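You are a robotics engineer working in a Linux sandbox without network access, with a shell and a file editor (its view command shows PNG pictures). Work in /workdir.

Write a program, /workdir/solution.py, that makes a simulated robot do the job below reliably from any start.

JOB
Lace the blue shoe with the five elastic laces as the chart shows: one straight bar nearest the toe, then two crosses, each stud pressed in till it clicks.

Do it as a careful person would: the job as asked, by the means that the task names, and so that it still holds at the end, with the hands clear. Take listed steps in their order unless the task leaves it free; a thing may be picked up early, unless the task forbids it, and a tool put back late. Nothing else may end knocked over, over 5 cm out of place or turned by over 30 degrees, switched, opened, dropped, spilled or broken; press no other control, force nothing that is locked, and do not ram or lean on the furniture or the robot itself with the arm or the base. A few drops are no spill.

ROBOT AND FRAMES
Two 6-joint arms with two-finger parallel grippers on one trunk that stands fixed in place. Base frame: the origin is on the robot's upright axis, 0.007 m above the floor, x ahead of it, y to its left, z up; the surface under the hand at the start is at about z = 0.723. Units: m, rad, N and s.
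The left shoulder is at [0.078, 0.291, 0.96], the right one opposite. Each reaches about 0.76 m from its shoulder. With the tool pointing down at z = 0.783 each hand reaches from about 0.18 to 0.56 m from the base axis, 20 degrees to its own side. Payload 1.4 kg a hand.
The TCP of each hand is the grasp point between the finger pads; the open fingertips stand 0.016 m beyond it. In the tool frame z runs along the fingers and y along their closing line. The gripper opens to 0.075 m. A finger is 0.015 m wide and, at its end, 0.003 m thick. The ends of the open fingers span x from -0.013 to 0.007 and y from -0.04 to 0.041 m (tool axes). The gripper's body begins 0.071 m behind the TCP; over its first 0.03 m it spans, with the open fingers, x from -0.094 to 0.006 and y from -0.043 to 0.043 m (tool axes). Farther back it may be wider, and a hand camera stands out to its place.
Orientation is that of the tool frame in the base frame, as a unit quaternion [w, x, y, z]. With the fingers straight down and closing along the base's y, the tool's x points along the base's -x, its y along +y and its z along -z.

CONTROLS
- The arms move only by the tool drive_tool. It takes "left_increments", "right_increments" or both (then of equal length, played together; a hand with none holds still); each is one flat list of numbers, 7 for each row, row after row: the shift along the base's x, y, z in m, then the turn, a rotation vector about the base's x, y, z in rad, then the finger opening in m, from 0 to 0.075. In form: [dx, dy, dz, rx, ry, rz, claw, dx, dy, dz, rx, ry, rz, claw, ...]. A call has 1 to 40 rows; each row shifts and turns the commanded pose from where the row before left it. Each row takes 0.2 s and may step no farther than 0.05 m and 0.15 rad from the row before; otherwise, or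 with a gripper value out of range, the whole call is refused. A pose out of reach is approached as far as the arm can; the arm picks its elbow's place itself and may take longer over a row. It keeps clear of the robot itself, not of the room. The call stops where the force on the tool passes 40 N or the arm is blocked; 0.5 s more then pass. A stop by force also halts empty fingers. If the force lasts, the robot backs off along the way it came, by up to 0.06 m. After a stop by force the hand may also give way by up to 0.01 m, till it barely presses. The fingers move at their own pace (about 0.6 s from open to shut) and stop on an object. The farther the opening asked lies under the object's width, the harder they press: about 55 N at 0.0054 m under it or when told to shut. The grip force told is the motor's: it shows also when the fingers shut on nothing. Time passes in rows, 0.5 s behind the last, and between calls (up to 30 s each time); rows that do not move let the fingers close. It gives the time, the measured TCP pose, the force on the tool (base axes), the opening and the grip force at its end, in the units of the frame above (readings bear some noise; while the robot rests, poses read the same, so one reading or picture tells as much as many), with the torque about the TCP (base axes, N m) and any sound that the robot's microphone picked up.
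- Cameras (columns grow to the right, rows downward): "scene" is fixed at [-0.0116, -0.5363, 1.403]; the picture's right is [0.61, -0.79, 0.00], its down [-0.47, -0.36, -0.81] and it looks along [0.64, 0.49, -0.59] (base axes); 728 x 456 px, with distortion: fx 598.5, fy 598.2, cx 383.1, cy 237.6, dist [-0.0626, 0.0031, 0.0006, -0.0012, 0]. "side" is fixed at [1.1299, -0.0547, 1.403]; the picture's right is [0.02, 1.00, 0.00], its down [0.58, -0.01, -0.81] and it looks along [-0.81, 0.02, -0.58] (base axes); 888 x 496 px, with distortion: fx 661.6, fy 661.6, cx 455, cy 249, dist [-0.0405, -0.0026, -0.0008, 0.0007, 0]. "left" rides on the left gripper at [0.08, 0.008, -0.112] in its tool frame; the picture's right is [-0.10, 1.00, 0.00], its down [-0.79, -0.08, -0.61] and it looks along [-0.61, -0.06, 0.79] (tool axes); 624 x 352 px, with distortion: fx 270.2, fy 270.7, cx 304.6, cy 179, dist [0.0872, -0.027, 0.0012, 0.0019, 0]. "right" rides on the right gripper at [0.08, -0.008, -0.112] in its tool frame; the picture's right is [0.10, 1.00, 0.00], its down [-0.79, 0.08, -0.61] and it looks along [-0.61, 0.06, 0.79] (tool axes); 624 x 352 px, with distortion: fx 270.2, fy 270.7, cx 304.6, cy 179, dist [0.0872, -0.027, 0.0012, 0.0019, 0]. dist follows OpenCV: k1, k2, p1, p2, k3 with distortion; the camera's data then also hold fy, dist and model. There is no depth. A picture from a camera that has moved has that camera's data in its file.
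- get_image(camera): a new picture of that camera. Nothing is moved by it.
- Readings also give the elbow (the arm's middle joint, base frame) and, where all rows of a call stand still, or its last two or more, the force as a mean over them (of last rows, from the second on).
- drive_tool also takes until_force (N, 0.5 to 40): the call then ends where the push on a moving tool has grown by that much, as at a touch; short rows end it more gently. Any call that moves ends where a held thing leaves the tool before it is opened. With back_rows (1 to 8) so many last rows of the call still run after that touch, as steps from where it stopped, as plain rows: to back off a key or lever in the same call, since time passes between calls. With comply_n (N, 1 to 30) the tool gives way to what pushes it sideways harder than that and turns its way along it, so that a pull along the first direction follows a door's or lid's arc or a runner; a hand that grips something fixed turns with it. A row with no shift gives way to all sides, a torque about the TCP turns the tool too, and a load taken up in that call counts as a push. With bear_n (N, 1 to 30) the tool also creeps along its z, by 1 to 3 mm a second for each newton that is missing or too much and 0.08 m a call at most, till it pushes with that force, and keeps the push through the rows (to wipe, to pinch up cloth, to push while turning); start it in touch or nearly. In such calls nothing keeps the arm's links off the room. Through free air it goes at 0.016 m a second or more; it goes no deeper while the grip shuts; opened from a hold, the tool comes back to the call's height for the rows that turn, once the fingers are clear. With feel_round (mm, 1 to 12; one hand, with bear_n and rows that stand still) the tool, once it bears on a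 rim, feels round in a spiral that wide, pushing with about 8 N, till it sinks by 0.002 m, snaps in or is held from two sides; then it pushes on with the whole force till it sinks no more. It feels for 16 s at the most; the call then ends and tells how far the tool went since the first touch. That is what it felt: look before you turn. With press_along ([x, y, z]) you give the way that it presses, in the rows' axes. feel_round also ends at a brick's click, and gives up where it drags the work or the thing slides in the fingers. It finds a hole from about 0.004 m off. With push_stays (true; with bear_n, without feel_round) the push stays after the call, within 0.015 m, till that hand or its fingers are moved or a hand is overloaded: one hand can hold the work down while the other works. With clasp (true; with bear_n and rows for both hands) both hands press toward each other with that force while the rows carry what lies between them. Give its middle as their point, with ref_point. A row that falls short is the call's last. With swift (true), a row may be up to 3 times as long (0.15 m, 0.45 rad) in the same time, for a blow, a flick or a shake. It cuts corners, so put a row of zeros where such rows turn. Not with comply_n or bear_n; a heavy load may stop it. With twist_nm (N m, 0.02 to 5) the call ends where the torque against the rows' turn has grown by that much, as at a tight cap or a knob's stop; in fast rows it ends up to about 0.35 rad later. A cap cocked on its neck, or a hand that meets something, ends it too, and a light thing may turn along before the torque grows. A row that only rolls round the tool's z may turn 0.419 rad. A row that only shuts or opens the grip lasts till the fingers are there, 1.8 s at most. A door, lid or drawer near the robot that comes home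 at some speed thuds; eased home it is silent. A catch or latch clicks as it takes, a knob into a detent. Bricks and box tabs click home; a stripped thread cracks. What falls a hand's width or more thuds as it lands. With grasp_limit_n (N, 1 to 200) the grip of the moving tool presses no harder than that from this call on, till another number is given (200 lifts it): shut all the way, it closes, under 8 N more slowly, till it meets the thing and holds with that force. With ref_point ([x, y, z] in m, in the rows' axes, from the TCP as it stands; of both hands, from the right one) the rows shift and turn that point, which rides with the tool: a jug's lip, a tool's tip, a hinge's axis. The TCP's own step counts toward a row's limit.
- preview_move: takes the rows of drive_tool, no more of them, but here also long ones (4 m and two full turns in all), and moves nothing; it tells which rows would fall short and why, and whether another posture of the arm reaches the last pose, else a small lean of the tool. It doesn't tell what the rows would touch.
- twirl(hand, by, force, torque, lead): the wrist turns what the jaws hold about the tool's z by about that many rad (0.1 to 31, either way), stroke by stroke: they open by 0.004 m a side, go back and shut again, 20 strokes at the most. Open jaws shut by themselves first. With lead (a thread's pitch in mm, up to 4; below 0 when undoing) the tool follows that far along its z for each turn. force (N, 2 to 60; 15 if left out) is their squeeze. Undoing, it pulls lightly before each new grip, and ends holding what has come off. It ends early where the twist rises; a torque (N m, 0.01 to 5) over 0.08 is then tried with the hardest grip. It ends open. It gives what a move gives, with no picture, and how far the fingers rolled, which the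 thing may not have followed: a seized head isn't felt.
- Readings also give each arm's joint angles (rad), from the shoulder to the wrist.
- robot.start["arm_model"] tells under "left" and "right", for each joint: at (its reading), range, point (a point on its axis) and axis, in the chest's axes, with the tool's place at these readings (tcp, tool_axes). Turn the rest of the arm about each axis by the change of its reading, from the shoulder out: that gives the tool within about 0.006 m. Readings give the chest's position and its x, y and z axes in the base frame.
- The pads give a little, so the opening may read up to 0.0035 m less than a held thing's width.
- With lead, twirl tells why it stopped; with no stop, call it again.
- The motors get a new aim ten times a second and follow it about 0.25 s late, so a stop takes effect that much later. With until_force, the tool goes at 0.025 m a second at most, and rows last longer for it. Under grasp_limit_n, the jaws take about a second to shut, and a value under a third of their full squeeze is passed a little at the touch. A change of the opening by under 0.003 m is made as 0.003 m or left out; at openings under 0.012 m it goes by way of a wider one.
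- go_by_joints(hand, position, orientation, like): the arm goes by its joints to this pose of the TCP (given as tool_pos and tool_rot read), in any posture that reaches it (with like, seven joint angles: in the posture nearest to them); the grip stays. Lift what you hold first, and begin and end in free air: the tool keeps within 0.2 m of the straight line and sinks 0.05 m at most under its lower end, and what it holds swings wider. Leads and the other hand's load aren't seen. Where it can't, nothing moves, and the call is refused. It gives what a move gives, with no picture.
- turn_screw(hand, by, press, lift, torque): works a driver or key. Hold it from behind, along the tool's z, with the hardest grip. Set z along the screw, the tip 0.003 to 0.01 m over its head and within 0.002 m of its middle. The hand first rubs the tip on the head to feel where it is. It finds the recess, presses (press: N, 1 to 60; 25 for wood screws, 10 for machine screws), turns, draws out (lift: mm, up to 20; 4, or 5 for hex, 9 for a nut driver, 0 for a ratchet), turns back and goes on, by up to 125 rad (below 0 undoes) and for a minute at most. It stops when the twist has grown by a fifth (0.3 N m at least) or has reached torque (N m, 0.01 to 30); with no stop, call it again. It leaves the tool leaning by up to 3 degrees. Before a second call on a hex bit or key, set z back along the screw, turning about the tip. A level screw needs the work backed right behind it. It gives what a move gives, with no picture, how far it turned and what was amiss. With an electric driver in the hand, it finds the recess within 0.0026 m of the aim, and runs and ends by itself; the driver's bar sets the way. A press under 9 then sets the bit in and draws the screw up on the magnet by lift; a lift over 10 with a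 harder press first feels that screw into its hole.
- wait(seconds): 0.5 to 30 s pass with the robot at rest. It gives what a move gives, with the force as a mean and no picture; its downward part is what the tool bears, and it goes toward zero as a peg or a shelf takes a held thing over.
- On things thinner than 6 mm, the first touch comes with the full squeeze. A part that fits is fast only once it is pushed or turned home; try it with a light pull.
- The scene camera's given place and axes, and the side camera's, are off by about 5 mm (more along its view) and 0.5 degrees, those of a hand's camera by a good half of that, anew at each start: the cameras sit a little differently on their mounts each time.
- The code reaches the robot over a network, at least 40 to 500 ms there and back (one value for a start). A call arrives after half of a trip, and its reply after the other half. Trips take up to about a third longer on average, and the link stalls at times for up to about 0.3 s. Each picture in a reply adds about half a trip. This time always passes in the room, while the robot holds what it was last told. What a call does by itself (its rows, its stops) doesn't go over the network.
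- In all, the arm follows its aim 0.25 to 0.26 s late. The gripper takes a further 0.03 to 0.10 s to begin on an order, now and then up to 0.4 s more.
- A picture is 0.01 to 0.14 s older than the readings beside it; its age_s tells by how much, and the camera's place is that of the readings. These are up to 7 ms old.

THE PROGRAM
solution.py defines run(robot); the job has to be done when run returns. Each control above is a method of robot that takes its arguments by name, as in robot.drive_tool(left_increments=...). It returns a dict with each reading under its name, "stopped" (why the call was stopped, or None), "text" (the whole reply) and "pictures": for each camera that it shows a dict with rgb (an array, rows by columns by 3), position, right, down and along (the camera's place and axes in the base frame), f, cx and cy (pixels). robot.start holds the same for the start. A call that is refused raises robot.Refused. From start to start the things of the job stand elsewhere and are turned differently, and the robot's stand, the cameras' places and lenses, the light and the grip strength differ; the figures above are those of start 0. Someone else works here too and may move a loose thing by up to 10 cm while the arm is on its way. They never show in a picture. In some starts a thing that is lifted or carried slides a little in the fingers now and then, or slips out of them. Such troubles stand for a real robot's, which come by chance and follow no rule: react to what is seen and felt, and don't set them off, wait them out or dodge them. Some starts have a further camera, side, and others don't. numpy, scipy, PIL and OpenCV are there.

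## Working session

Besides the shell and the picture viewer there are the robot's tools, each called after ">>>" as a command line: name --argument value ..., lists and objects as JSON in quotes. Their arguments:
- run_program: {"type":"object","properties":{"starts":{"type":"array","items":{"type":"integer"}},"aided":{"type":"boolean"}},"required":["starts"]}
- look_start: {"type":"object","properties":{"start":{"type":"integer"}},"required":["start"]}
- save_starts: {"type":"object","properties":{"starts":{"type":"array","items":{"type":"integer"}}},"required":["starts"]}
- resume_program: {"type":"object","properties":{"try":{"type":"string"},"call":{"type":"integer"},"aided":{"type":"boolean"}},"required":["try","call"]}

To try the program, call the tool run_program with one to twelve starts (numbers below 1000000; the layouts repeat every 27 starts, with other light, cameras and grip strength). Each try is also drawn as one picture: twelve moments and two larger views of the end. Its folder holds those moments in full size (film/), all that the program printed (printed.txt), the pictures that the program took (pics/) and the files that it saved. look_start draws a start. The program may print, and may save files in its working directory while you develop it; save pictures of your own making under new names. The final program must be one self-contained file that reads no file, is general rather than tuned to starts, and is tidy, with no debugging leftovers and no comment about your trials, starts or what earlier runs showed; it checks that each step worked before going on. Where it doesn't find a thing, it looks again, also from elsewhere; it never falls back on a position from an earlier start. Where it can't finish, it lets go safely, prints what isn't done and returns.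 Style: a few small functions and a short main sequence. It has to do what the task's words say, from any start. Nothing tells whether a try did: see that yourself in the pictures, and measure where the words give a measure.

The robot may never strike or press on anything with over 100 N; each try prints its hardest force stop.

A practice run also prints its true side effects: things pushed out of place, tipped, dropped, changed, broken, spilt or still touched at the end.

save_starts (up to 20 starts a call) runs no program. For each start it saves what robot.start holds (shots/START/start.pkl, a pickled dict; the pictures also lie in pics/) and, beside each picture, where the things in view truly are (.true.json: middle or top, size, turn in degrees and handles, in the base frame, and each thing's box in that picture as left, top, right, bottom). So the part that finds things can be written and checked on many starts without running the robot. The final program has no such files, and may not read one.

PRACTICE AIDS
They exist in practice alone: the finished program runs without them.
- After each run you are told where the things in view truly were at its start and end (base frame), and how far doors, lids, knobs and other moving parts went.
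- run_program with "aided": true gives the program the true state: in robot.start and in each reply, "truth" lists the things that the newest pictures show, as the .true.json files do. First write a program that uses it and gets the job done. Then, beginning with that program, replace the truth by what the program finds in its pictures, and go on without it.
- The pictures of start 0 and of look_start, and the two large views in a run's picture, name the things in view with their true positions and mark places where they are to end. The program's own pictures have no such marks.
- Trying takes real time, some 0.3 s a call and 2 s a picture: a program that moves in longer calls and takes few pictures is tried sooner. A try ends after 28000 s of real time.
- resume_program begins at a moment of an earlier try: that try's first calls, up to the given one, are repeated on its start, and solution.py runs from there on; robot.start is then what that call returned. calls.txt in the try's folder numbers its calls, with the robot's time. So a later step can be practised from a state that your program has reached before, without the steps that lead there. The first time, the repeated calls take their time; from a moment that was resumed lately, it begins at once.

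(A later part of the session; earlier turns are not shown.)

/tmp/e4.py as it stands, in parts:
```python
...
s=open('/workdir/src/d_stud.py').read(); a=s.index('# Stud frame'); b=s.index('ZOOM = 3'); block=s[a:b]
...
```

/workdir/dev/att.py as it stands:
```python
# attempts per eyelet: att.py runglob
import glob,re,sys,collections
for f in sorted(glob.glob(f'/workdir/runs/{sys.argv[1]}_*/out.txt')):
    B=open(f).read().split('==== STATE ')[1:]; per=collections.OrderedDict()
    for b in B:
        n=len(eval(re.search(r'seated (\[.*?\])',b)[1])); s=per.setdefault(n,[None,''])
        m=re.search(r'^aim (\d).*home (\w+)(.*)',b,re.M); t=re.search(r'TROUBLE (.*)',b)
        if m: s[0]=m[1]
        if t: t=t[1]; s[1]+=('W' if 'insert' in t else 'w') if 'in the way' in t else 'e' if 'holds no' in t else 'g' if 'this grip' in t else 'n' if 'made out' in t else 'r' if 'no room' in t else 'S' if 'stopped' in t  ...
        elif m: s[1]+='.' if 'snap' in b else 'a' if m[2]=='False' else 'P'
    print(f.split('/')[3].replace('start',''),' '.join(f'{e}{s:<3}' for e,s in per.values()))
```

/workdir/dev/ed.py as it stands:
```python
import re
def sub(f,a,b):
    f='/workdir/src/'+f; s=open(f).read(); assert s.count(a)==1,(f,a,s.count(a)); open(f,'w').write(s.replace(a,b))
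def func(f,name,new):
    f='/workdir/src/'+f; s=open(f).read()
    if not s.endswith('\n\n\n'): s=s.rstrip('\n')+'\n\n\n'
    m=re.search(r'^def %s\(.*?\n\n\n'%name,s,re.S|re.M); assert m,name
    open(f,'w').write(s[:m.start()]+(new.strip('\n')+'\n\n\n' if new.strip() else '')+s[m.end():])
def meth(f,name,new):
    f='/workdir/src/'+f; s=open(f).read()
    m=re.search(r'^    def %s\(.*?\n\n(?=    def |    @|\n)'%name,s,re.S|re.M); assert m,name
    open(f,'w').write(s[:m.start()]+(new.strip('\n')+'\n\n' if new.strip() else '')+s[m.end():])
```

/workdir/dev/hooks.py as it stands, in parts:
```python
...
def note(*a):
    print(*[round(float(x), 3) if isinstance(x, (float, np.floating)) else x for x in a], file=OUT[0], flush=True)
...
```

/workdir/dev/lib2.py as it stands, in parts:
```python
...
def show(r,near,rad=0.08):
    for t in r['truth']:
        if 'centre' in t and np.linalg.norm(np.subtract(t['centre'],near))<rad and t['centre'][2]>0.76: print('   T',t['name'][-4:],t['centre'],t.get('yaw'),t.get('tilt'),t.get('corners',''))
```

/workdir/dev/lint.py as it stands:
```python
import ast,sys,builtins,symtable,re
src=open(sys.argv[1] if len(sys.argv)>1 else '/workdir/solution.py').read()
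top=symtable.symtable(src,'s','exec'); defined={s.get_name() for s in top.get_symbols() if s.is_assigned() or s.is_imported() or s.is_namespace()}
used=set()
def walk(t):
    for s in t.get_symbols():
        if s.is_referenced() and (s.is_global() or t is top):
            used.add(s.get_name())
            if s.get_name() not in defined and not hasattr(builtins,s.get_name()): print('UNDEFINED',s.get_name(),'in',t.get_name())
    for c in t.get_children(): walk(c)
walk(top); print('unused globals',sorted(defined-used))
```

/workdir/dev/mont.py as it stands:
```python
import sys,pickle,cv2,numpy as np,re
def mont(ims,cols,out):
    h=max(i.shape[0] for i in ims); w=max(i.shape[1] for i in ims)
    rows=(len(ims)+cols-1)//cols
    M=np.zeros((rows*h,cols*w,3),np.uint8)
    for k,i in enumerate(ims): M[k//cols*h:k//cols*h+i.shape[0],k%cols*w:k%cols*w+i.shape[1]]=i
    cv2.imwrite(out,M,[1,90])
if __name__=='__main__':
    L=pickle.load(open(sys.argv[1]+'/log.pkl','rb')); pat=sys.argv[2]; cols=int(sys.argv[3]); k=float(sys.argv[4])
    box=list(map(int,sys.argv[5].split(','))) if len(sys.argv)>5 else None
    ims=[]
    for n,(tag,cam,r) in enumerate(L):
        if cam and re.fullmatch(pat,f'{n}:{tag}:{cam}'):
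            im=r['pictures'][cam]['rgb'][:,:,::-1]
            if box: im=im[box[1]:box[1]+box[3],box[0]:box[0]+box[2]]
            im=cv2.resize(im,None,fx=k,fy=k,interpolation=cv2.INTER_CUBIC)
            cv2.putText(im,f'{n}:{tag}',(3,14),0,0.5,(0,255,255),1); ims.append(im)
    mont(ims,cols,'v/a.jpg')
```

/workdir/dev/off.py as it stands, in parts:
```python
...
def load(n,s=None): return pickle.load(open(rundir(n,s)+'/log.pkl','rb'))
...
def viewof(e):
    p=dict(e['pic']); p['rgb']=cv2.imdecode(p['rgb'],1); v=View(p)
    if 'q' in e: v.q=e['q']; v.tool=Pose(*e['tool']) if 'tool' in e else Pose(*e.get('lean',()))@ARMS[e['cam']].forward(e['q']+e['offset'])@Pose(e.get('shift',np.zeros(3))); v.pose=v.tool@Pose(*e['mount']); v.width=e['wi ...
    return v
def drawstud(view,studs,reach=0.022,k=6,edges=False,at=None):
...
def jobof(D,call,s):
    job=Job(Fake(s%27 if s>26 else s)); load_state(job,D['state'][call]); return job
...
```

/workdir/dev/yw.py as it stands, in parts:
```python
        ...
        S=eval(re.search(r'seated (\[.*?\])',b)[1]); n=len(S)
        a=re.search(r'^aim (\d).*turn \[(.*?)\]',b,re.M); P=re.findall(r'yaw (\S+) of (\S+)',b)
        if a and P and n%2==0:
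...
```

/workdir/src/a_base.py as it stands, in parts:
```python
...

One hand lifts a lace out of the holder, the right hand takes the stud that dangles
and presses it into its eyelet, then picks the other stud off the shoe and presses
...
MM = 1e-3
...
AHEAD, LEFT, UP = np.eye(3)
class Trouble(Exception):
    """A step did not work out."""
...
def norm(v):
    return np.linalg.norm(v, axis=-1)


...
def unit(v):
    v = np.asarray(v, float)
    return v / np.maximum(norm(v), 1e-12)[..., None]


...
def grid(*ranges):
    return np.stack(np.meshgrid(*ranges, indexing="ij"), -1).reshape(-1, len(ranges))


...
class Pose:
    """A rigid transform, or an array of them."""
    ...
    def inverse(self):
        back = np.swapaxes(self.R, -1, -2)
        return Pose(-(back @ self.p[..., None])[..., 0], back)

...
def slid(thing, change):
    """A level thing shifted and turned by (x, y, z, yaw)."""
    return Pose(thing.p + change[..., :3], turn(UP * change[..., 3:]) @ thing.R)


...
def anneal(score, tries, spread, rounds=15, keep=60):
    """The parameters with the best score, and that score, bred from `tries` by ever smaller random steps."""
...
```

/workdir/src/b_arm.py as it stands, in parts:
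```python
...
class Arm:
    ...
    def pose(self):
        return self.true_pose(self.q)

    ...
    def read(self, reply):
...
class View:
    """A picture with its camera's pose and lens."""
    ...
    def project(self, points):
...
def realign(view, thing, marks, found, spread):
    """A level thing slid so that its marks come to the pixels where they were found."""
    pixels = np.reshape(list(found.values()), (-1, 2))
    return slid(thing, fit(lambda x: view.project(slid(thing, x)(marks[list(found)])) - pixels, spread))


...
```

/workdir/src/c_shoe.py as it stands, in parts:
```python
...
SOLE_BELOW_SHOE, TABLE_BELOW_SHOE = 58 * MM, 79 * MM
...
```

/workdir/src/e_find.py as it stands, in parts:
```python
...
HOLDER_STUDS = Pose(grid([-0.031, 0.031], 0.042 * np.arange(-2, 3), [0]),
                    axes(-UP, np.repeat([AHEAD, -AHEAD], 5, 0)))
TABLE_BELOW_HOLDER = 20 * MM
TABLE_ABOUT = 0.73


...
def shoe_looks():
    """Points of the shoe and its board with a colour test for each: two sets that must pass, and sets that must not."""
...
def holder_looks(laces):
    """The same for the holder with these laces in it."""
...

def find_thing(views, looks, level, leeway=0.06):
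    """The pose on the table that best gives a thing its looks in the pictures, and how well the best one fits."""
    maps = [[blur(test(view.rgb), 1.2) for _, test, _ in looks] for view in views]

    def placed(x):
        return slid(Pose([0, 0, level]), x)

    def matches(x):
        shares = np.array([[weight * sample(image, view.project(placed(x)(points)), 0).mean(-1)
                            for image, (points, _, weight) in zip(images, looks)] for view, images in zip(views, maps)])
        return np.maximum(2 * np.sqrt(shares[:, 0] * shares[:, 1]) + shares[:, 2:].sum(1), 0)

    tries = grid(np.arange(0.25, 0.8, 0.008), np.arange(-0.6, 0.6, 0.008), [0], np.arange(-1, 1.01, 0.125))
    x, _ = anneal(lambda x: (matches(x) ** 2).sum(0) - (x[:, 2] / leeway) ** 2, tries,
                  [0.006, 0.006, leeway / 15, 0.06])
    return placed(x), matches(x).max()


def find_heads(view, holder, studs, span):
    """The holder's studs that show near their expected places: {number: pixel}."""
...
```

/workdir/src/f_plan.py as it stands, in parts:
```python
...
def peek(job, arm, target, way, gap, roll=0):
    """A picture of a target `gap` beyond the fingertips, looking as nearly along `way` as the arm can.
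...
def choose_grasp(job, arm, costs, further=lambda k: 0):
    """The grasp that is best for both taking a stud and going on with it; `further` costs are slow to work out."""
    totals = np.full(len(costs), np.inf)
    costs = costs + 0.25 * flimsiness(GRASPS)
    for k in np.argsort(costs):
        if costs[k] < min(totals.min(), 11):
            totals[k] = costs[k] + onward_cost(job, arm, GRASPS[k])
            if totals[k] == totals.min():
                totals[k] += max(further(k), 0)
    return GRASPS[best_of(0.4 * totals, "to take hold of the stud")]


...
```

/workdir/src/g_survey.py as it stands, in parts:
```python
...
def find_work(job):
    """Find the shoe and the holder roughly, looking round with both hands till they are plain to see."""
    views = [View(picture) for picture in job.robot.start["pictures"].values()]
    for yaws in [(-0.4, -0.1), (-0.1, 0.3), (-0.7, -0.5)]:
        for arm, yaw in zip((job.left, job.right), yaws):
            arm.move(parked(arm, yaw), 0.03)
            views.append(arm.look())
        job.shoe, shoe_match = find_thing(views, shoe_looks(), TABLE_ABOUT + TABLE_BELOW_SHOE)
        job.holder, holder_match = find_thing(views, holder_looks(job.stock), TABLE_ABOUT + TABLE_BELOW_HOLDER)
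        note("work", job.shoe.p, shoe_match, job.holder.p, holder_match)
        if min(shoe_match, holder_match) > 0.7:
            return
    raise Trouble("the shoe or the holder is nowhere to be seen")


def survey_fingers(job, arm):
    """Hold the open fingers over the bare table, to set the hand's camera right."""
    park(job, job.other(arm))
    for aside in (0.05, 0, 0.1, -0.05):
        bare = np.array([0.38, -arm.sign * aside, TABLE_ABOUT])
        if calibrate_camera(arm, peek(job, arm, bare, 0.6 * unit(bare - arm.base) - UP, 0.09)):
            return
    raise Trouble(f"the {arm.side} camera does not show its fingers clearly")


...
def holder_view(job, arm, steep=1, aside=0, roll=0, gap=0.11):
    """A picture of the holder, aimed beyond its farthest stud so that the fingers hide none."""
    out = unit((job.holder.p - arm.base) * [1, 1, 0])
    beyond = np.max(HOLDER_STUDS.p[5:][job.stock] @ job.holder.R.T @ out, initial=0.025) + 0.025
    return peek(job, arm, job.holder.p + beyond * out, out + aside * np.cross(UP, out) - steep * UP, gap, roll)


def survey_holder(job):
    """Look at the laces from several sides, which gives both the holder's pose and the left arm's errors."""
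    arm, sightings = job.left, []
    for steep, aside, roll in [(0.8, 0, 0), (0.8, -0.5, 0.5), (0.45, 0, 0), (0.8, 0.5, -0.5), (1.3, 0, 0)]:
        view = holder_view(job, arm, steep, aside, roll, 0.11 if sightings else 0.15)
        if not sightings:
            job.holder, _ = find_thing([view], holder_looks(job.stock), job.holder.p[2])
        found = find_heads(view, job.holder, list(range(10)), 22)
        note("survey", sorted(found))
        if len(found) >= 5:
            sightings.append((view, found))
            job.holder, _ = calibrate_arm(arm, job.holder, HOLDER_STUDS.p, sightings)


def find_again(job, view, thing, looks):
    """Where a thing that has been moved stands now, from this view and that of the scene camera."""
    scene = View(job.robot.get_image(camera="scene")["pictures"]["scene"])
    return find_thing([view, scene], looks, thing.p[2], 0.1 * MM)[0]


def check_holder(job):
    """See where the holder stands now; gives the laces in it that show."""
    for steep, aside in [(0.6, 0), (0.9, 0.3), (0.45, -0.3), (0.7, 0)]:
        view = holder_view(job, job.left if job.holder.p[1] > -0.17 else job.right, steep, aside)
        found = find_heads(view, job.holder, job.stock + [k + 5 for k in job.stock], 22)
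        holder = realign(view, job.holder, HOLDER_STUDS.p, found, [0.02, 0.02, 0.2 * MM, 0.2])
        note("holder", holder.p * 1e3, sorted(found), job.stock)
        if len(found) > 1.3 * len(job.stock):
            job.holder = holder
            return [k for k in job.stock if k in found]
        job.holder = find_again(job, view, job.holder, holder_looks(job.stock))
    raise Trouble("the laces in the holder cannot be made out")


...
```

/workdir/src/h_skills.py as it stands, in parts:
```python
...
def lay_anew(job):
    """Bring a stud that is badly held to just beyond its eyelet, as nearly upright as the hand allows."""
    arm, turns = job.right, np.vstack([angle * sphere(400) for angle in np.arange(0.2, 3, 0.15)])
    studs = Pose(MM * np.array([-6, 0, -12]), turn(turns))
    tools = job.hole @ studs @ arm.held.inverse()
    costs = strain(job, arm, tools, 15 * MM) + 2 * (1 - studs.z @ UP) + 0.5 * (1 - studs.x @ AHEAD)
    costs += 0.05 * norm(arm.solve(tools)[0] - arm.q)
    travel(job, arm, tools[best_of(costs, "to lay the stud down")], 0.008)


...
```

```bash
cd /workdir; cp -r src bak/src_049; python dev/att.py "049"; grep -H '!!!!' runs/049_*/out.txt | sed 's/runs.049_start//; s/.out.txt:!!!! TROUBLE//; s/<advance<lace//; s/the right hand//' | uniq -c | sed 's/  */ /g' | cut -c1-130; cat > dev/sq.py <<'E'
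# sq.py RUN START n : compact sequence of loose poses / grasps / aims while n studs are seated
import sys,re,glob,numpy as np
T=open(glob.glob(f'/workdir/runs/{int(sys.argv[1]):03d}_*start{sys.argv[2]}/out.txt')[0]).read()
v=lambda s,f='%.0f':' '.join(f%float(x) for x in s.split()).replace('0.','.')
for b in T.split('==== STATE ')[1:]:
    if len(eval(re.search(r'seated (\[.*?\])',b)[1]))!=int(sys.argv[3]): continue
    o=[b.split()[0]]
    for l in b.split('\n'):
        g=re.findall(r'\[(.*?)\]',l)
        if l.startswith('loose'): o.append('L(%s|%s|%s)%s'%(v(g[0]),v(g[1],'%.1f'),v(g[2],'%.1f'),l.split()[-1][:4]))
        elif l.startswith('grasp'):
            z,x=[np.array(a.split(),float) for a in g[1:3]]; o.append('G(%s th%.0f xy%.1f r%s)'%(v(g[0],'%.1f'),np.degrees(np.arctan2(z[0],z[2])),x[1],re.search(r'reach (\S+)',l)[1][:4]))
        elif 'take hold' in l: o.append('c%.1f'%(float(l.split()[-1])/0.4))
        elif l.startswith('held'): o.append('H(%s %s)'%(v(g[0],'%.1f'),l.split()[-3][:4]))
        elif l.startswith('aim'): o.append('AIM %s %s(%s)%s'%(re.search(r'cost (\S+)',l)[1][:4],'home'*('True' in l),v(g[-1]),'stuck'*('stuck' in l)))
        elif l.startswith('entered'): o.append('E(%s)'%v(g[0]))
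        elif 'ERR' in l: o.append('e(%s %s/%s)'%(v(g[0]),l.split()[-3],l.split()[-1]))
        elif 'lay the stud' in l: o.append('ANEW %s'%l.split()[-1][:4])
        elif 'snap' in l: o.append('SNAP')
        elif '!!!!' in l: o.append('!'+l[13:].replace('the right hand ','')[:28])
    print(*o)
E
python dev/sq.py 49 3003 7; echo; python dev/sq.py 49 1001 9
```

```text
049_1001 5.   0.   7.   1.   6.   2S.  9.   3.   8.   Noneegggggggg
049_10010 5.   0.   7.   1.   6.   2a.  9.   3.   8e.  4a. 
049_2002 5.   0a.  7.   1.   6.   2a.  9.   3aP. 8.   4a. 
049_3003 5e.  0a.  7.   1a.  6.   2?a. 9.   3gWgaggaa
049_4004 5.   0a.  7e.  1a.  6.   2Wa. 9.   3a.  8nn. 4wa.
049_5005 5.   0.   7.   1a.  6.   2P.  9.   3.   8.   4a?aeePPwww?.
049_59 5.   0a.  7.   1.   6.   2a.  Nonennnnnnnnnn
049_6006 5.   0.   7.   1.   6.   2a.  9.   3a.  8.   4Waa.
049_64 5.   0a.  7.   1P.  6.   2a.  9.   3a.  8.   4awSgaeereeew
049_7007 5.   0a.  7.   1.   6.   2a.  9.   3a.  8.   4aa.
049_8008 5.   0.   7.   1a.  6.   2a.  9.   3aa. 8.   4a. 
049_9009 5.   0a.  7.   1a.  6.   2ra. 9.   3a.  Nonerrrrrrrrr
 1 1001 the right arm was stopped drive<follow<move<take_loose<take_from_shoe
 1 1001 holds no stud check_held<close_on<take_loose<take_from_shoe
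 8 1001 the stud cannot be brought to its eyelet in this grip insert<seat
 1 10010 holds no stud check_held<close_on<hand_over
 1 3003 holds no stud check_held<close_on<hand_over
 1 3003 cannot reach there move<take_loose<take_from_shoe
 1 3003 the stud cannot be brought to its eyelet in this grip insert<seat
 1 3003 something is in the way of settle<enter<insert<seat
 3 3003 the stud cannot be brought to its eyelet in this grip insert<seat
 1 4004 holds no stud check_held<close_on<hand_over
 1 4004 something is in the way of settle<enter<insert<seat
 2 4004 the laces in the holder cannot be made out check_holder<take_from_holder
 1 4004 something is in the way of settle<close_on<take_loose<take_from_shoe
 1 5005 cannot reach there move<take_loose<take_from_shoe
 2 5005 holds no stud check_held<close_on<take_loose<take_from_shoe
 3 5005 something is in the way of settle<close_on<take_loose<take_from_shoe
 1 5005 the peg keeps missing its eyelet enter<insert<seat
 10 59 the laces in the holder cannot be made out check_holder<take_from_holder
 1 6006 something is in the way of settle<enter<insert<seat
 1 64 something is in the way of settle<close_on<take_loose<take_from_shoe
 1 64 the right arm was stopped drive<grip<close_on<take_loose<take_from_shoe
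 1 64 the stud cannot be brought to its eyelet in this grip insert<seat
 2 64 holds no stud check_held<close_on<take_loose<take_from_shoe
 1 64 there is no room for to get there best_of<travel<close_on<take_loose<take_from_shoe
 3 64 holds no stud check_held<close_on<take_loose<take_from_shoe
 1 64 something is in the way of settle<close_on<take_loose<take_from_shoe
 1 9009 there is no room for to get there best_of<travel<hover<insert<seat
 9 9009 there is no room to look best_of<peek<holder_view<check_holder<take_from_holder
477 L(71 -32 36|-1.0 .1 .1|.1 .9 .3)1.01 e(-0 1 -3 93/94) c4.5 G(3.5 .0 15.8 th150 xy0.7 r0.21) H(3.2 .0 16.5 0.31) e(-0 1 3 95/94)
496 ANEW 2.17 !the stud cannot be brought t
502 L(54 -31 35|-.9 .4 .2|.4 .9 .0)0.92 e(1 0 -3 105/105) c4.1 G(2.0 .0 13.3 th110 xy0.7 r0.35) H(3.2 -.0 14.3 0.34) e(-2 -0 1 106/105)
520 H(2.7 .0 14.0 0.30) e(1 0 0 58/56) AIM 3.96 (55 -23 41) !something is in the way of s
535 L(67 -32 35|-.9 .3 .3|.4 .9 .2)0.97 e(1 0 -2 107/108) c4.5 G(3.5 .0 15.8 th150 xy0.7 r0.27) H(3.0 .0 15.8 0.37) e(-1 1 3 107/108)
554 ANEW 2.19 !the stud cannot be brought t
560 L(52 -30 36|-.9 .4 .0|.4 .9 .3)1.00 e(1 1 -3 92/92) c4.7 G(2.0 .0 13.3 th110 xy0.9 r0.51) H(5.5 .0 16.4 0.42) e(-5 0 -1 93/92)
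578 H(.9 .0 13.6 0.32) e(1 1 0 49/48) AIM 4.50 (43 -18 43) E(-1 3 -0)
588 L(67 -32 35|-.9 .3 .3|.4 .9 .2)0.98 e(1 0 -3 108/110) c4.6 G(3.5 .0 15.8 th150 xy0.7 r0.32) H(3.7 .0 15.2 0.35) e(-1 -0 3 108/110)
607 ANEW 2.15 !the stud cannot be brought t
613 L(53 -30 35|-.8 .5 .2|-.1 .3 -1.0)0.95 e(1 -0 -2 99/101) c4.7 G(1.9 .0 13.3 th110 xy-0.5 r0.48) H(2.8 .0 12.8 0.29) e(-2 -1 2 100/101)
637 ANEW 1.81 !the stud cannot be brought t
643 L(56 -32 37|-.8 .6 .2|.6 .8 .1)1.05 e(1 1 -2 99/99) c4.9 G(2.0 .0 13.3 th110 xy0.9 r0.72) H(2.1 .0 13.8 0.30) e(-2 -0 3 104/99)
661 H(2.1 .0 13.8 0.23) e(0 0 1 62/56) AIM 4.53 (57 -15 27) E(-2 3 1) E(-1 2 1)
680 L(62 -27 44|-.7 .6 -.5|.7 .7 -.1)1.02 e(2 2 -1 61/62) c3.1 G(2.0 .0 14.0 th70 xy0.7 r0.11) H(2.9 .0 14.7 0.48) e(-1 -0 2 62/62)
698 H(2.9 .0 14.7 0.47) e(-1 -0 1 8/7) AIM 2.99 (12 -30 -0) E(-1 2 1)
709

492 e(0 1 -4 49/50) L(66 -32 38|-.6 .3 -.7|.1 .9 .4)0.90 e(0 1 -4 49/47) c2.4 G(2.9 .0 17.7 th40 xy1.0 r0.46) !holds no stud check_held<clo
525 L(66 -34 33|-1.0 .2 .1|.2 .9 .2)0.88 e(1 -2 -4 95/95) c5.0 G(3.9 .0 14.6 th130 xy0.7 r0.34) H(3.9 -.0 14.9 0.34) e(-4 2 2 94/95)
546 ANEW 1.91 !the stud cannot be brought t
552 L(71 -33 36|-1.0 .2 .1|.2 .9 .4)0.90 e(1 -2 -4 92/95) c4.6 G(2.0 .0 13.3 th110 xy0.9 r0.51) H(2.4 -.0 13.9 0.43) e(-4 2 0 93/95)
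569 ANEW 1.34 !the stud cannot be brought t
575 L(73 -33 36|-1.0 .2 .0|.2 .9 .4)0.89 e(1 -1 -4 91/92) c4.7 G(2.0 .0 13.3 th110 xy0.9 r0.57) H(1.6 .0 13.4 0.44) e(-4 1 1 91/92)
592 ANEW 1.39 !the stud cannot be brought t
598 L(72 -33 36|-1.0 .2 .0|.2 .9 .4)0.88 e(1 -2 -4 92/92) c4.6 G(2.0 .0 13.3 th110 xy0.9 r0.47) H(2.7 .0 13.3 0.41) e(-5 3 0 91/92)
618 ANEW 1.33 !the stud cannot be brought t
624 e(2 -0 -6 99/54) L(67 -34 34|-1.0 .2 .2|.2 1.0 .1)0.94 e(0 -2 -4 99/101) c4.7 G(2.0 .0 13.3 th110 xy0.7 r0.53) H(1.9 -.0 13.2 0.43) e(-4 2 -0 99/100)
648 ANEW 1.58 !the stud cannot be brought t
654 L(76 -33 37|-.9 .1 -.3|-.0 .9 .3)0.87 e(0 -1 -4 69/70) c4.6 G(2.2 .0 13.0 th90 xy0.7 r0.52) H(1.7 -.0 13.5 0.43) e(-5 1 -1 67/70)
676 ANEW 1.14 !the stud cannot be brought t
682 e(1 -1 -4 87/86) L(74 -33 36|-1.0 .2 -.0|.2 .9 .4)0.90 e(1 -1 -4 87/89) c4.7 G(2.0 .0 13.3 th110 xy0.9 r0.6) H(3.2 .0 13.8 0.41) e(-4 1 1 87/88)
708 ANEW 1.31 !the stud cannot be brought t
714 e(1 -1 -4 93/92) L(73 -33 36|-1.0 .2 .1|.2 .9 .4)0.92 e(1 -1 -4 93/94) c4.6 G(2.0 .0 13.3 th110 xy0.9 r0.5) H(2.3 .0 13.9 0.38) e(-4 2 -1 95/95)
738 ANEW 1.34 !the stud cannot be brought t
```

```bash
cd /workdir && python dev/sq.py 49 64 9 | sed 's/ e([^)]*)//g' | head -9; echo; python dev/sq.py 49 5005 9| sed 's/ e([^)]*)//g'; echo;  python dev/sq.py 49 9009 5| sed 's/ e([^)]*)//g'; grep -h '^holder' runs/049_start59/out.txt | head -9; grep -h '^holder' runs/049_start4004/out.txt | sed -n '5,14p'; grep -B3 -m1 'no room to look' runs/049_start9009/out.txt | cut -c1-100;  cat > /tmp/a.py <<'E'
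exec(open('/workdir/dev/off.py').read())
ims=[]
for s,n in ((59,6),(4004,8)):
  D=load(49,s); cs=sorted(c for c in D['state'] if c!='shoe'); c=[c for c in cs if len(D['state'][c]['seated'])==n][0]
  job=jobof(D,c,s)
  for e in [e for e in D['log'] if e['call']>c and 'q' in e][:2]:
    ims.append(cv2.resize(viewof(e).rgb.astype(np.uint8)[:,:,::-1],(374,211)))
mont(ims,4,'v/a.jpg')
E
python /tmp/a.py
```

```text
622 L(69 -31 38|-.5 .7 -.5|-.0 .6 .8)0.86 c1.4 G(1.4 .0 15.3 th50 xy1.0 r0.07) H(-.1 .0 14.3 0.44)
645 H(.0 .0 14.4 0.33) AIM 1.78 (32 0 -0) E(-2 -0 1)
657 L(74 -33 41|-.3 .3 -.9|-.1 .9 .4)0.89 c1.4 G(1.0 .0 15.9 th25 xy1.0 r0.34) !something is in the way of s
694 L(75 -32 41|-.3 .3 -.9|-.1 .9 .4)0.92 c1.8 G(1.9 .0 17.8 th25 xy1.0 r0.59) !the right arm was stopped dr
730 L(70 -32 34|-1.0 -.0 .1|.0 1.0 .1)0.80 c4.4 G(2.0 .0 13.3 th110 xy0.7 r0.21) H(2.6 .0 14.5 0.40)
755 ANEW 1.44 !the stud cannot be brought t
761 L(81 -32 42|-.8 -.1 -.5|-.2 .9 .3)0.89 c4.6 G(2.2 .0 13.0 th90 xy0.9 r0.49) H(3.0 .0 13.2 0.44)
778 H(3.5 .0 13.5 0.34) AIM 4.37 (47 -6 57) E(-3 -2 1)
787 L(79 -30 48|-.4 .5 -.8|.3 .9 .4)0.96 c2.0 G(1.1 .0 15.8 th35 xy1.0 r0.74) !holds no stud check_held<clo

542 L(73 -29 35|.7 .4 -.6|-.0 .8 .6)0.67 L(66 -27 41|.9 -.3 .2|.2 .9 .2)0.67 L(39 -24 37|.4 .3 -.8|.5 .7 .5)0.82 L(8 -21 18|.4 .1 -.9|.2 1.0 .2)0.98 L(72 -31 36|-1.0 .1 .1|.1 .8 .6)0.81 c4.4 G(2.0 .0 13.3 th110 xy1.0 r0.28) H(2.0 .0 13.6 0.32)
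590 H(2.3 .0 13.8 0.29) AIM 4.30 (48 37 55) E(-1 -0 1)
603 L(78 -30 45|-.5 .7 -.5|.7 .7 .3)0.93 c2.3 G(1.3 .0 15.6 th45 xy0.9 r0.23) H(-1.6 .0 14.2 0.45) !cannot reach there move<take
629 H(-1.8 .0 14.1 0.29) AIM 2.68 (31 -8 29) E(1 3 -1)
642 L(64 -31 37|.9 .5 -.1|-.5 .9 .0)0.88 c4.5 G(3.5 .0 15.3 th0 xy0.3 r1.70) !holds no stud check_held<clo
674 L(74 -32 41|-.5 .6 -.7|-.1 .7 .7)0.89 c1.7 G(1.2 .0 15.7 th40 xy1.0 r0.31) !holds no stud check_held<clo
701 L(75 -32 41|-.4 .5 -.8|-.1 .8 .6)0.95 c2.1 G(1.1 .0 15.8 th35 xy0.9 r0.72) H(4.4 .0 17.4 0.33)
729 H(4.4 .0 17.4 0.32) AIM 1.30 home(-0 -0 15) E(0 -1 3)
742 L(72 -31 40|-.6 .7 -.5|.2 .7 .7)0.89 c2.7 G(1.4 .0 15.3 th50 xy1.0 r0.36) H(3.3 .0 17.9 0.39)
766 H(2.3 .0 17.3 0.42) AIM 2.35 home(6 -1 15) E(-2 2 5)
785 L(73 -33 39|-.5 .6 -.7|.1 .8 .6)0.88 c1.8 G(1.2 .0 15.7 th40 xy1.0 r0.48) !something is in the way of s
825 L(67 -34 36|-.6 .3 -.7|.1 .9 .3)0.91 c3.9 G(1.3 .0 15.6 th45 xy1.0 r0.93) !something is in the way of s
856 L(67 -33 36|-.6 .3 -.7|.1 .9 .3)0.90 c3.6 G(2.9 .0 17.7 th40 xy1.0 r0.92) !something is in the way of s
887 L(68 -32 37|-.4 .5 -.8|-.0 .8 .5)0.74 c2.2 G(2.2 .0 17.9 th30 xy0.7 r0.55) H(3.4 .0 2.7 0.31)
918 H(3.6 .0 2.8 0.39) AIM 1.18 home(0 0 0) E(-4 -3 7) E(-4 -5 6) E(-5 -5 6) !the peg keeps missing its ey
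944 L(72 -34 46|.2 .7 -.7|-.3 .7 .6)0.93 c0.2 G(1.0 .0 15.7 th5 xy0.7 r0.06) H(2.8 -.0 16.8 0.32)
963 H(3.0 -.0 16.9 0.33) AIM 0.29 home(0 0 0) E(-1 -1 1) SNAP

348 L(31 -35 22|-.9 .3 -.0|.3 .8 .5)0.96 c4.9 G(4.5 .0 13.3 th110 xy1.0 r0.2) H(5.5 -.0 14.2 0.34)
365 !there is no room for to get 
370 L(30 -36 25|-.6 .5 -.7|.2 .9 .4)0.97 c2.7 G(4.2 .0 14.7 th60 xy1.0 r0.21) H(5.1 .0 15.5 0.48)
389 H(4.8 .0 15.3 0.42) AIM 2.05 (30 -12 0) E(-2 0 1)
401 L(40 -19 40|.1 -.4 -.9|.3 .9 -.4)0.98 c0.7 G(.7 .0 15.1 th20 xy0.5 r0.10) H(1.3 -.0 14.6 0.41)
418 H(1.4 -.0 14.7 0.36) AIM 0.57 home(6 -0 -0) E(0 -1 1) SNAP
holder [580.81 102.69 754.33] [1, 2, 3, 6, 7, 8, 9] [0, 1, 2, 3, 4]
holder [580.78 102.87 754.33] [1, 2, 6, 7, 9] [0, 1, 2, 4]
holder [581.55 103.24 754.37] [1, 2, 6, 7, 9] [0, 1, 2, 4]
holder [581.   101.51 754.34] [1, 2, 4, 6, 7, 9] [0, 1, 2, 4]
holder [580.8  102.7  754.32] [1, 2, 6, 7] [0, 1, 2]
holder [581.45 102.47 754.31] [1, 6] [0, 1]
holder [581.7  103.16 754.31] [1, 6] [0, 1]
holder [579.83 102.64 754.31] [1] [0, 1]
holder [581.82 102.01 754.32] [1, 6] [0, 1]
holder [562.49 132.52 748.82] [5] [0]
holder [573.51 134.94 748.82] [5] [0]
holder [566.91 131.03 748.82] [0] [0]
holder [567.92 133.94 748.82] [5] [0]
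holder [567.05 133.8  748.82] [5] [0]
holder [572.09 134.51 748.82] [5] [0]
holder [569.   130.46 748.82] [0] [0]
holder [560.97 131.78 748.82] [5] [0]
holder [572.01 135.49 748.82] [5] [0]
holder [565.74 132.43 748.81] [0, 5] [0]
  [551] l t=1392.3 lag [ 10  23   8  13  20 -17] F [0.5, 0.4, 2.1] w 0.03 0.2  
holder [595.96 173.53 753.49] [0] [0]
   best to look inf
!!!! TROUBLE there is no room to look best_of<peek<holder_view<check_holder<take_from_holder<advance
```

View /workdir/v/a.jpg

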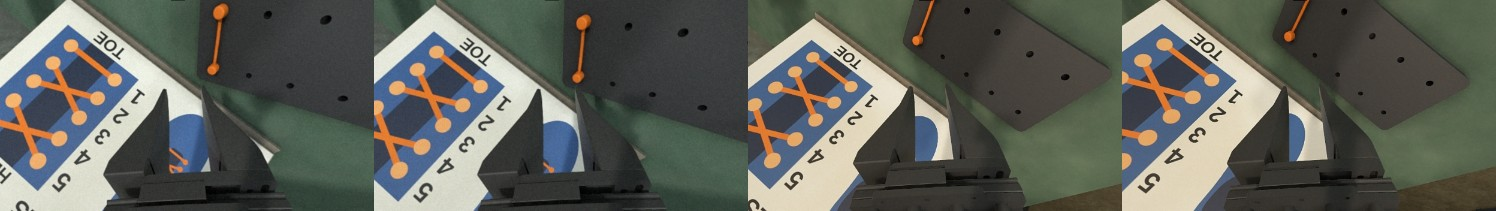

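```bash
cd /workdir && cat > /tmp/e.py <<'E'
exec(open('/workdir/dev/ed.py').read())
func('g_survey.py','holder_view','''def holder_view(job, arm, holder, steep, aside, roll=0, gap=0.11):
    """A picture of the laces in the holder, aimed beyond them so that the fingers hide none."""
    middle = holder(LEFT * HOLDER_STUDS.p[job.stock, 1].mean())
    out = unit((middle - arm.base) * [1, 1, 0])
    gap += max(norm(middle - arm.base) - 0.62, 0)
    return peek(job, arm, middle + 0.05 * out, out + aside * np.cross(UP, out) - steep * UP, gap, roll)
''')
sub('g_survey.py','holder_view(job, arm, steep, aside, roll,','holder_view(job, arm, job.holder, steep, aside, roll,')
sub('g_survey.py','''            job.holder, _ = find_thing([view], holder_looks(job.stock), job.holder.p[2])
''','''            job.holder = find_again(job, view, job.holder, holder_looks(job.stock), 0.03)
''')
func('g_survey.py','find_again','''def find_again(job, view, thing, looks, leeway=0.1 * MM):
    """Where a thing that may have been moved stands now, from this view and that of the scene camera."""
    scene = View(job.robot.get_image(camera="scene")["pictures"]["scene"])
    return find_thing([view, view, scene], looks, thing, (0.12, 0.12, 0.6), leeway)[0]
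''')
func('g_survey.py','check_holder','''def check_holder(job):
    """See where the holder stands now; gives the laces in it that show."""
    holder = job.holder
    for steep, aside in [(0.6, 0), (0.7, 0), (0.9, 0.3), (0.45, -0.3)]:
        view = holder_view(job, job.left if holder.p[1] > -0.17 else job.right, holder, steep, aside)
        found = find_heads(view, holder, job.stock + [k + 5 for k in job.stock], 22)
        note("holder", holder.p * 1e3, sorted(found), job.stock)
        if len(found) > 1.3 * len(job.stock):
            job.holder = realign(view, holder, HOLDER_STUDS.p, found, [0.02, 0.02, 0.2 * MM, 0.2])
            return [k for k in job.stock if k in found]
        holder = find_again(job, view, holder, holder_looks(job.stock)) if holder is job.holder else job.holder
    raise Trouble("the laces in the holder cannot be made out")
''')
sub('g_survey.py','find_thing(views, shoe_looks(), TABLE_ABOUT + TABLE_BELOW_SHOE)','find_thing(views, shoe_looks(), TABLE + TABLE_BELOW_SHOE * UP)')
sub('g_survey.py','find_thing(views, holder_looks(job.stock), TABLE_ABOUT + TABLE_BELOW_HOLDER)','find_thing(views, holder_looks(job.stock), TABLE + TABLE_BELOW_HOLDER * UP)')
sub('g_survey.py','aside, TABLE_ABOUT])','aside, TABLE.p[2]])')
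sub('e_find.py','TABLE_ABOUT = 0.73\n','TABLE = Pose([0.52, 0, 0.73])  # about the middle of what the arms reach of it\n')
sub('e_find.py','''def find_thing(views, looks, level, leeway=0.06):
    """The pose on the table that best gives a thing its looks in the pictures, and how well the best one fits."""''','''def find_thing(views, looks, near, spans=(0.28, 0.6, 1), leeway=0.06):
    """The level pose that best gives a thing its looks in the pictures, and how well the best of them fits.

    It is sought within `spans` (x, y, yaw) of a pose, and within about `leeway` of its height.
    """''')
sub('e_find.py','''    def placed(x):
        return slid(Pose([0, 0, level]), x)

''','')
sub('e_find.py','view.project(placed(x)(points))','view.project(slid(near, x)(points))')
sub('e_find.py','''    tries = grid(np.arange(0.25, 0.8, 0.008), np.arange(-0.6, 0.6, 0.008), [0], np.arange(-1, 1.01, 0.125))
    x, _ = anneal(lambda x: (matches(x) ** 2).sum(0) - (x[:, 2] / leeway) ** 2, tries,
                  [0.006, 0.006, leeway / 15, 0.06])
    return placed(x), matches(x).max()''','''    xs, ys, yaws = (np.arange(-span, 1.01 * span, step) for span, step in zip(spans, (0.008, 0.008, 0.125)))
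    x, _ = anneal(lambda x: (matches(x) ** 2).sum(0) - (x[:, 2] / leeway) ** 2, grid(xs, ys, [0], yaws),
                  [0.006, 0.006, leeway / 15, 0.06])
    return slid(near, x), matches(x).max()''')
E
python /tmp/e.py; grep -h '^work' runs/049*/out.txt | sed 's/\[[^]]*\]//g' | tr '\n' ' '; cat > dev/gv.py <<'E'
# gv.py run:start:state ... : last refind view and held view of each pickup
exec(open('/workdir/dev/off.py').read())
ims=[]
for a in sys.argv[1:]:
    r,s,c=map(int,a.split(':')); D=load(r,s); nx=min([k for k in D['state'] if k!='shoe' and k>c]+[1e9])
    E=[e for e in D['log'] if c<e['call']<=nx and 'close_on' in e['tag']]
    for e in E[1:]:
        v=viewof(e); S=[v.pose@Pose(p,R).inverse()@Pose(sp,sR) for p,R,sp,sR in e['draw'][-1:]]; im=cv2.resize(drawstud(v,S,0.024),(240,240))
        cv2.putText(im,f"{s}:{c}",(3,14),0,0.45,(0,255,255),1); ims.append(im)
mont(ims,min(len(ims),6),'v/a.jpg')
E
python dev/gv.py 49:64:657 49:64:694 49:64:787 49:5005:674 49:5005:785 49:1001:492;  python dev/sq.py 49 64 9 | sed -n 3p;  python dev/sq.py 49 5005 9 | sed -n 6,7p; grep -h 'calibrated right' runs/049_start{64,5005,1001}/out.txt | awk 'NR%12==0' | sed 's/  */ /g'
```

```text
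work  1.446  1.24 work  1.344  1.597 work  1.301  1.561 work  1.771  1.586 work  1.743  1.574 work  1.664  1.604 work  1.843  1.649 work  1.57  1.526 work  1.774  1.55 work  1.689  1.551 work  1.399  1.612 work  1.66  1.486 657 e(1 0 -6 27/23) L(74 -33 41|-.3 .3 -.9|-.1 .9 .4)0.89 e(2 -0 -6 27/26) c1.4 G(1.0 .0 15.9 th25 xy1.0 r0.34) !something is in the way of s
674 L(74 -32 41|-.5 .6 -.7|-.1 .7 .7)0.89 e(2 0 -5 53/48) c1.7 G(1.2 .0 15.7 th40 xy1.0 r0.31) !holds no stud check_held<clo
701 e(2 -1 -5 44/40) L(75 -32 41|-.4 .5 -.8|-.1 .8 .6)0.95 e(2 -1 -5 44/42) c2.1 G(1.1 .0 15.8 th35 xy0.9 r0.72) H(4.4 .0 17.4 0.33) e(9 -1 -3 62/42)
calibrated right [ -0. -0.02 0.04 0.86 -0. 2. 6.61 71.43 -17.28 -30.13 0.13 -0.29 0.08 0.88 0.03 0.46 0.4 -0.46] 95 0.762
calibrated right [ 0.07 0.08 -0.05 1.1 -0. -0.97 4.17 76.49 -17.43 -31.87 -0.06 -0.3 0.02 0.52 -0.3 0.46 0.44 -0.73] 97 0.571
calibrated right [ 0.1 -0.03 -0.07 2.92 -0. -2.62 11.7 24.07 24.74 11.14 -0.31 -0.04 -0.22 -0.28 -0.85 0.21 0.26 -0.08] 97 0.62
```

View /workdir/v/a.jpg

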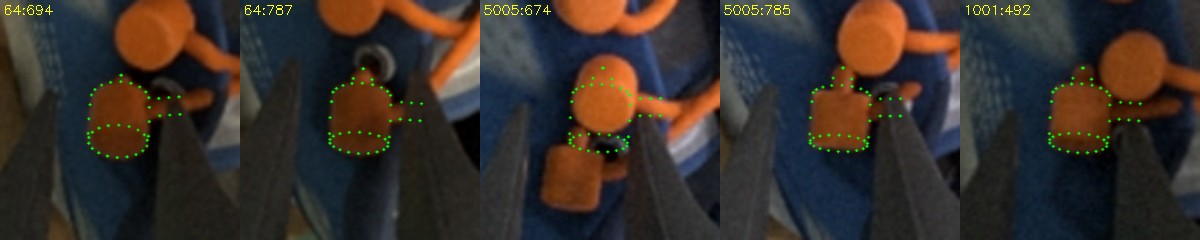

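```bash
cd /workdir && ls && wc -l src/* && cat dev/mk.sh && dev/mk.sh && python dev/lint.py
```

```text
bak
dev
pics
runs
shots
solution.py
src
start0
v
  134 src/a_base.py
  351 src/b_arm.py
  128 src/c_shoe.py
  135 src/d_stud.py
   78 src/e_find.py
  267 src/f_plan.py
  200 src/g_survey.py
  285 src/h_skills.py
   65 src/i_main.py
 1643 total
#!/bin/bash
cd /workdir; cat src/*.py "$@" dev/hooks.py > solution.py; python -c "import ast;ast.parse(open('solution.py').read())"
UNDEFINED SAVED in note_resume
unused globals ['contextlib', 'time']
```

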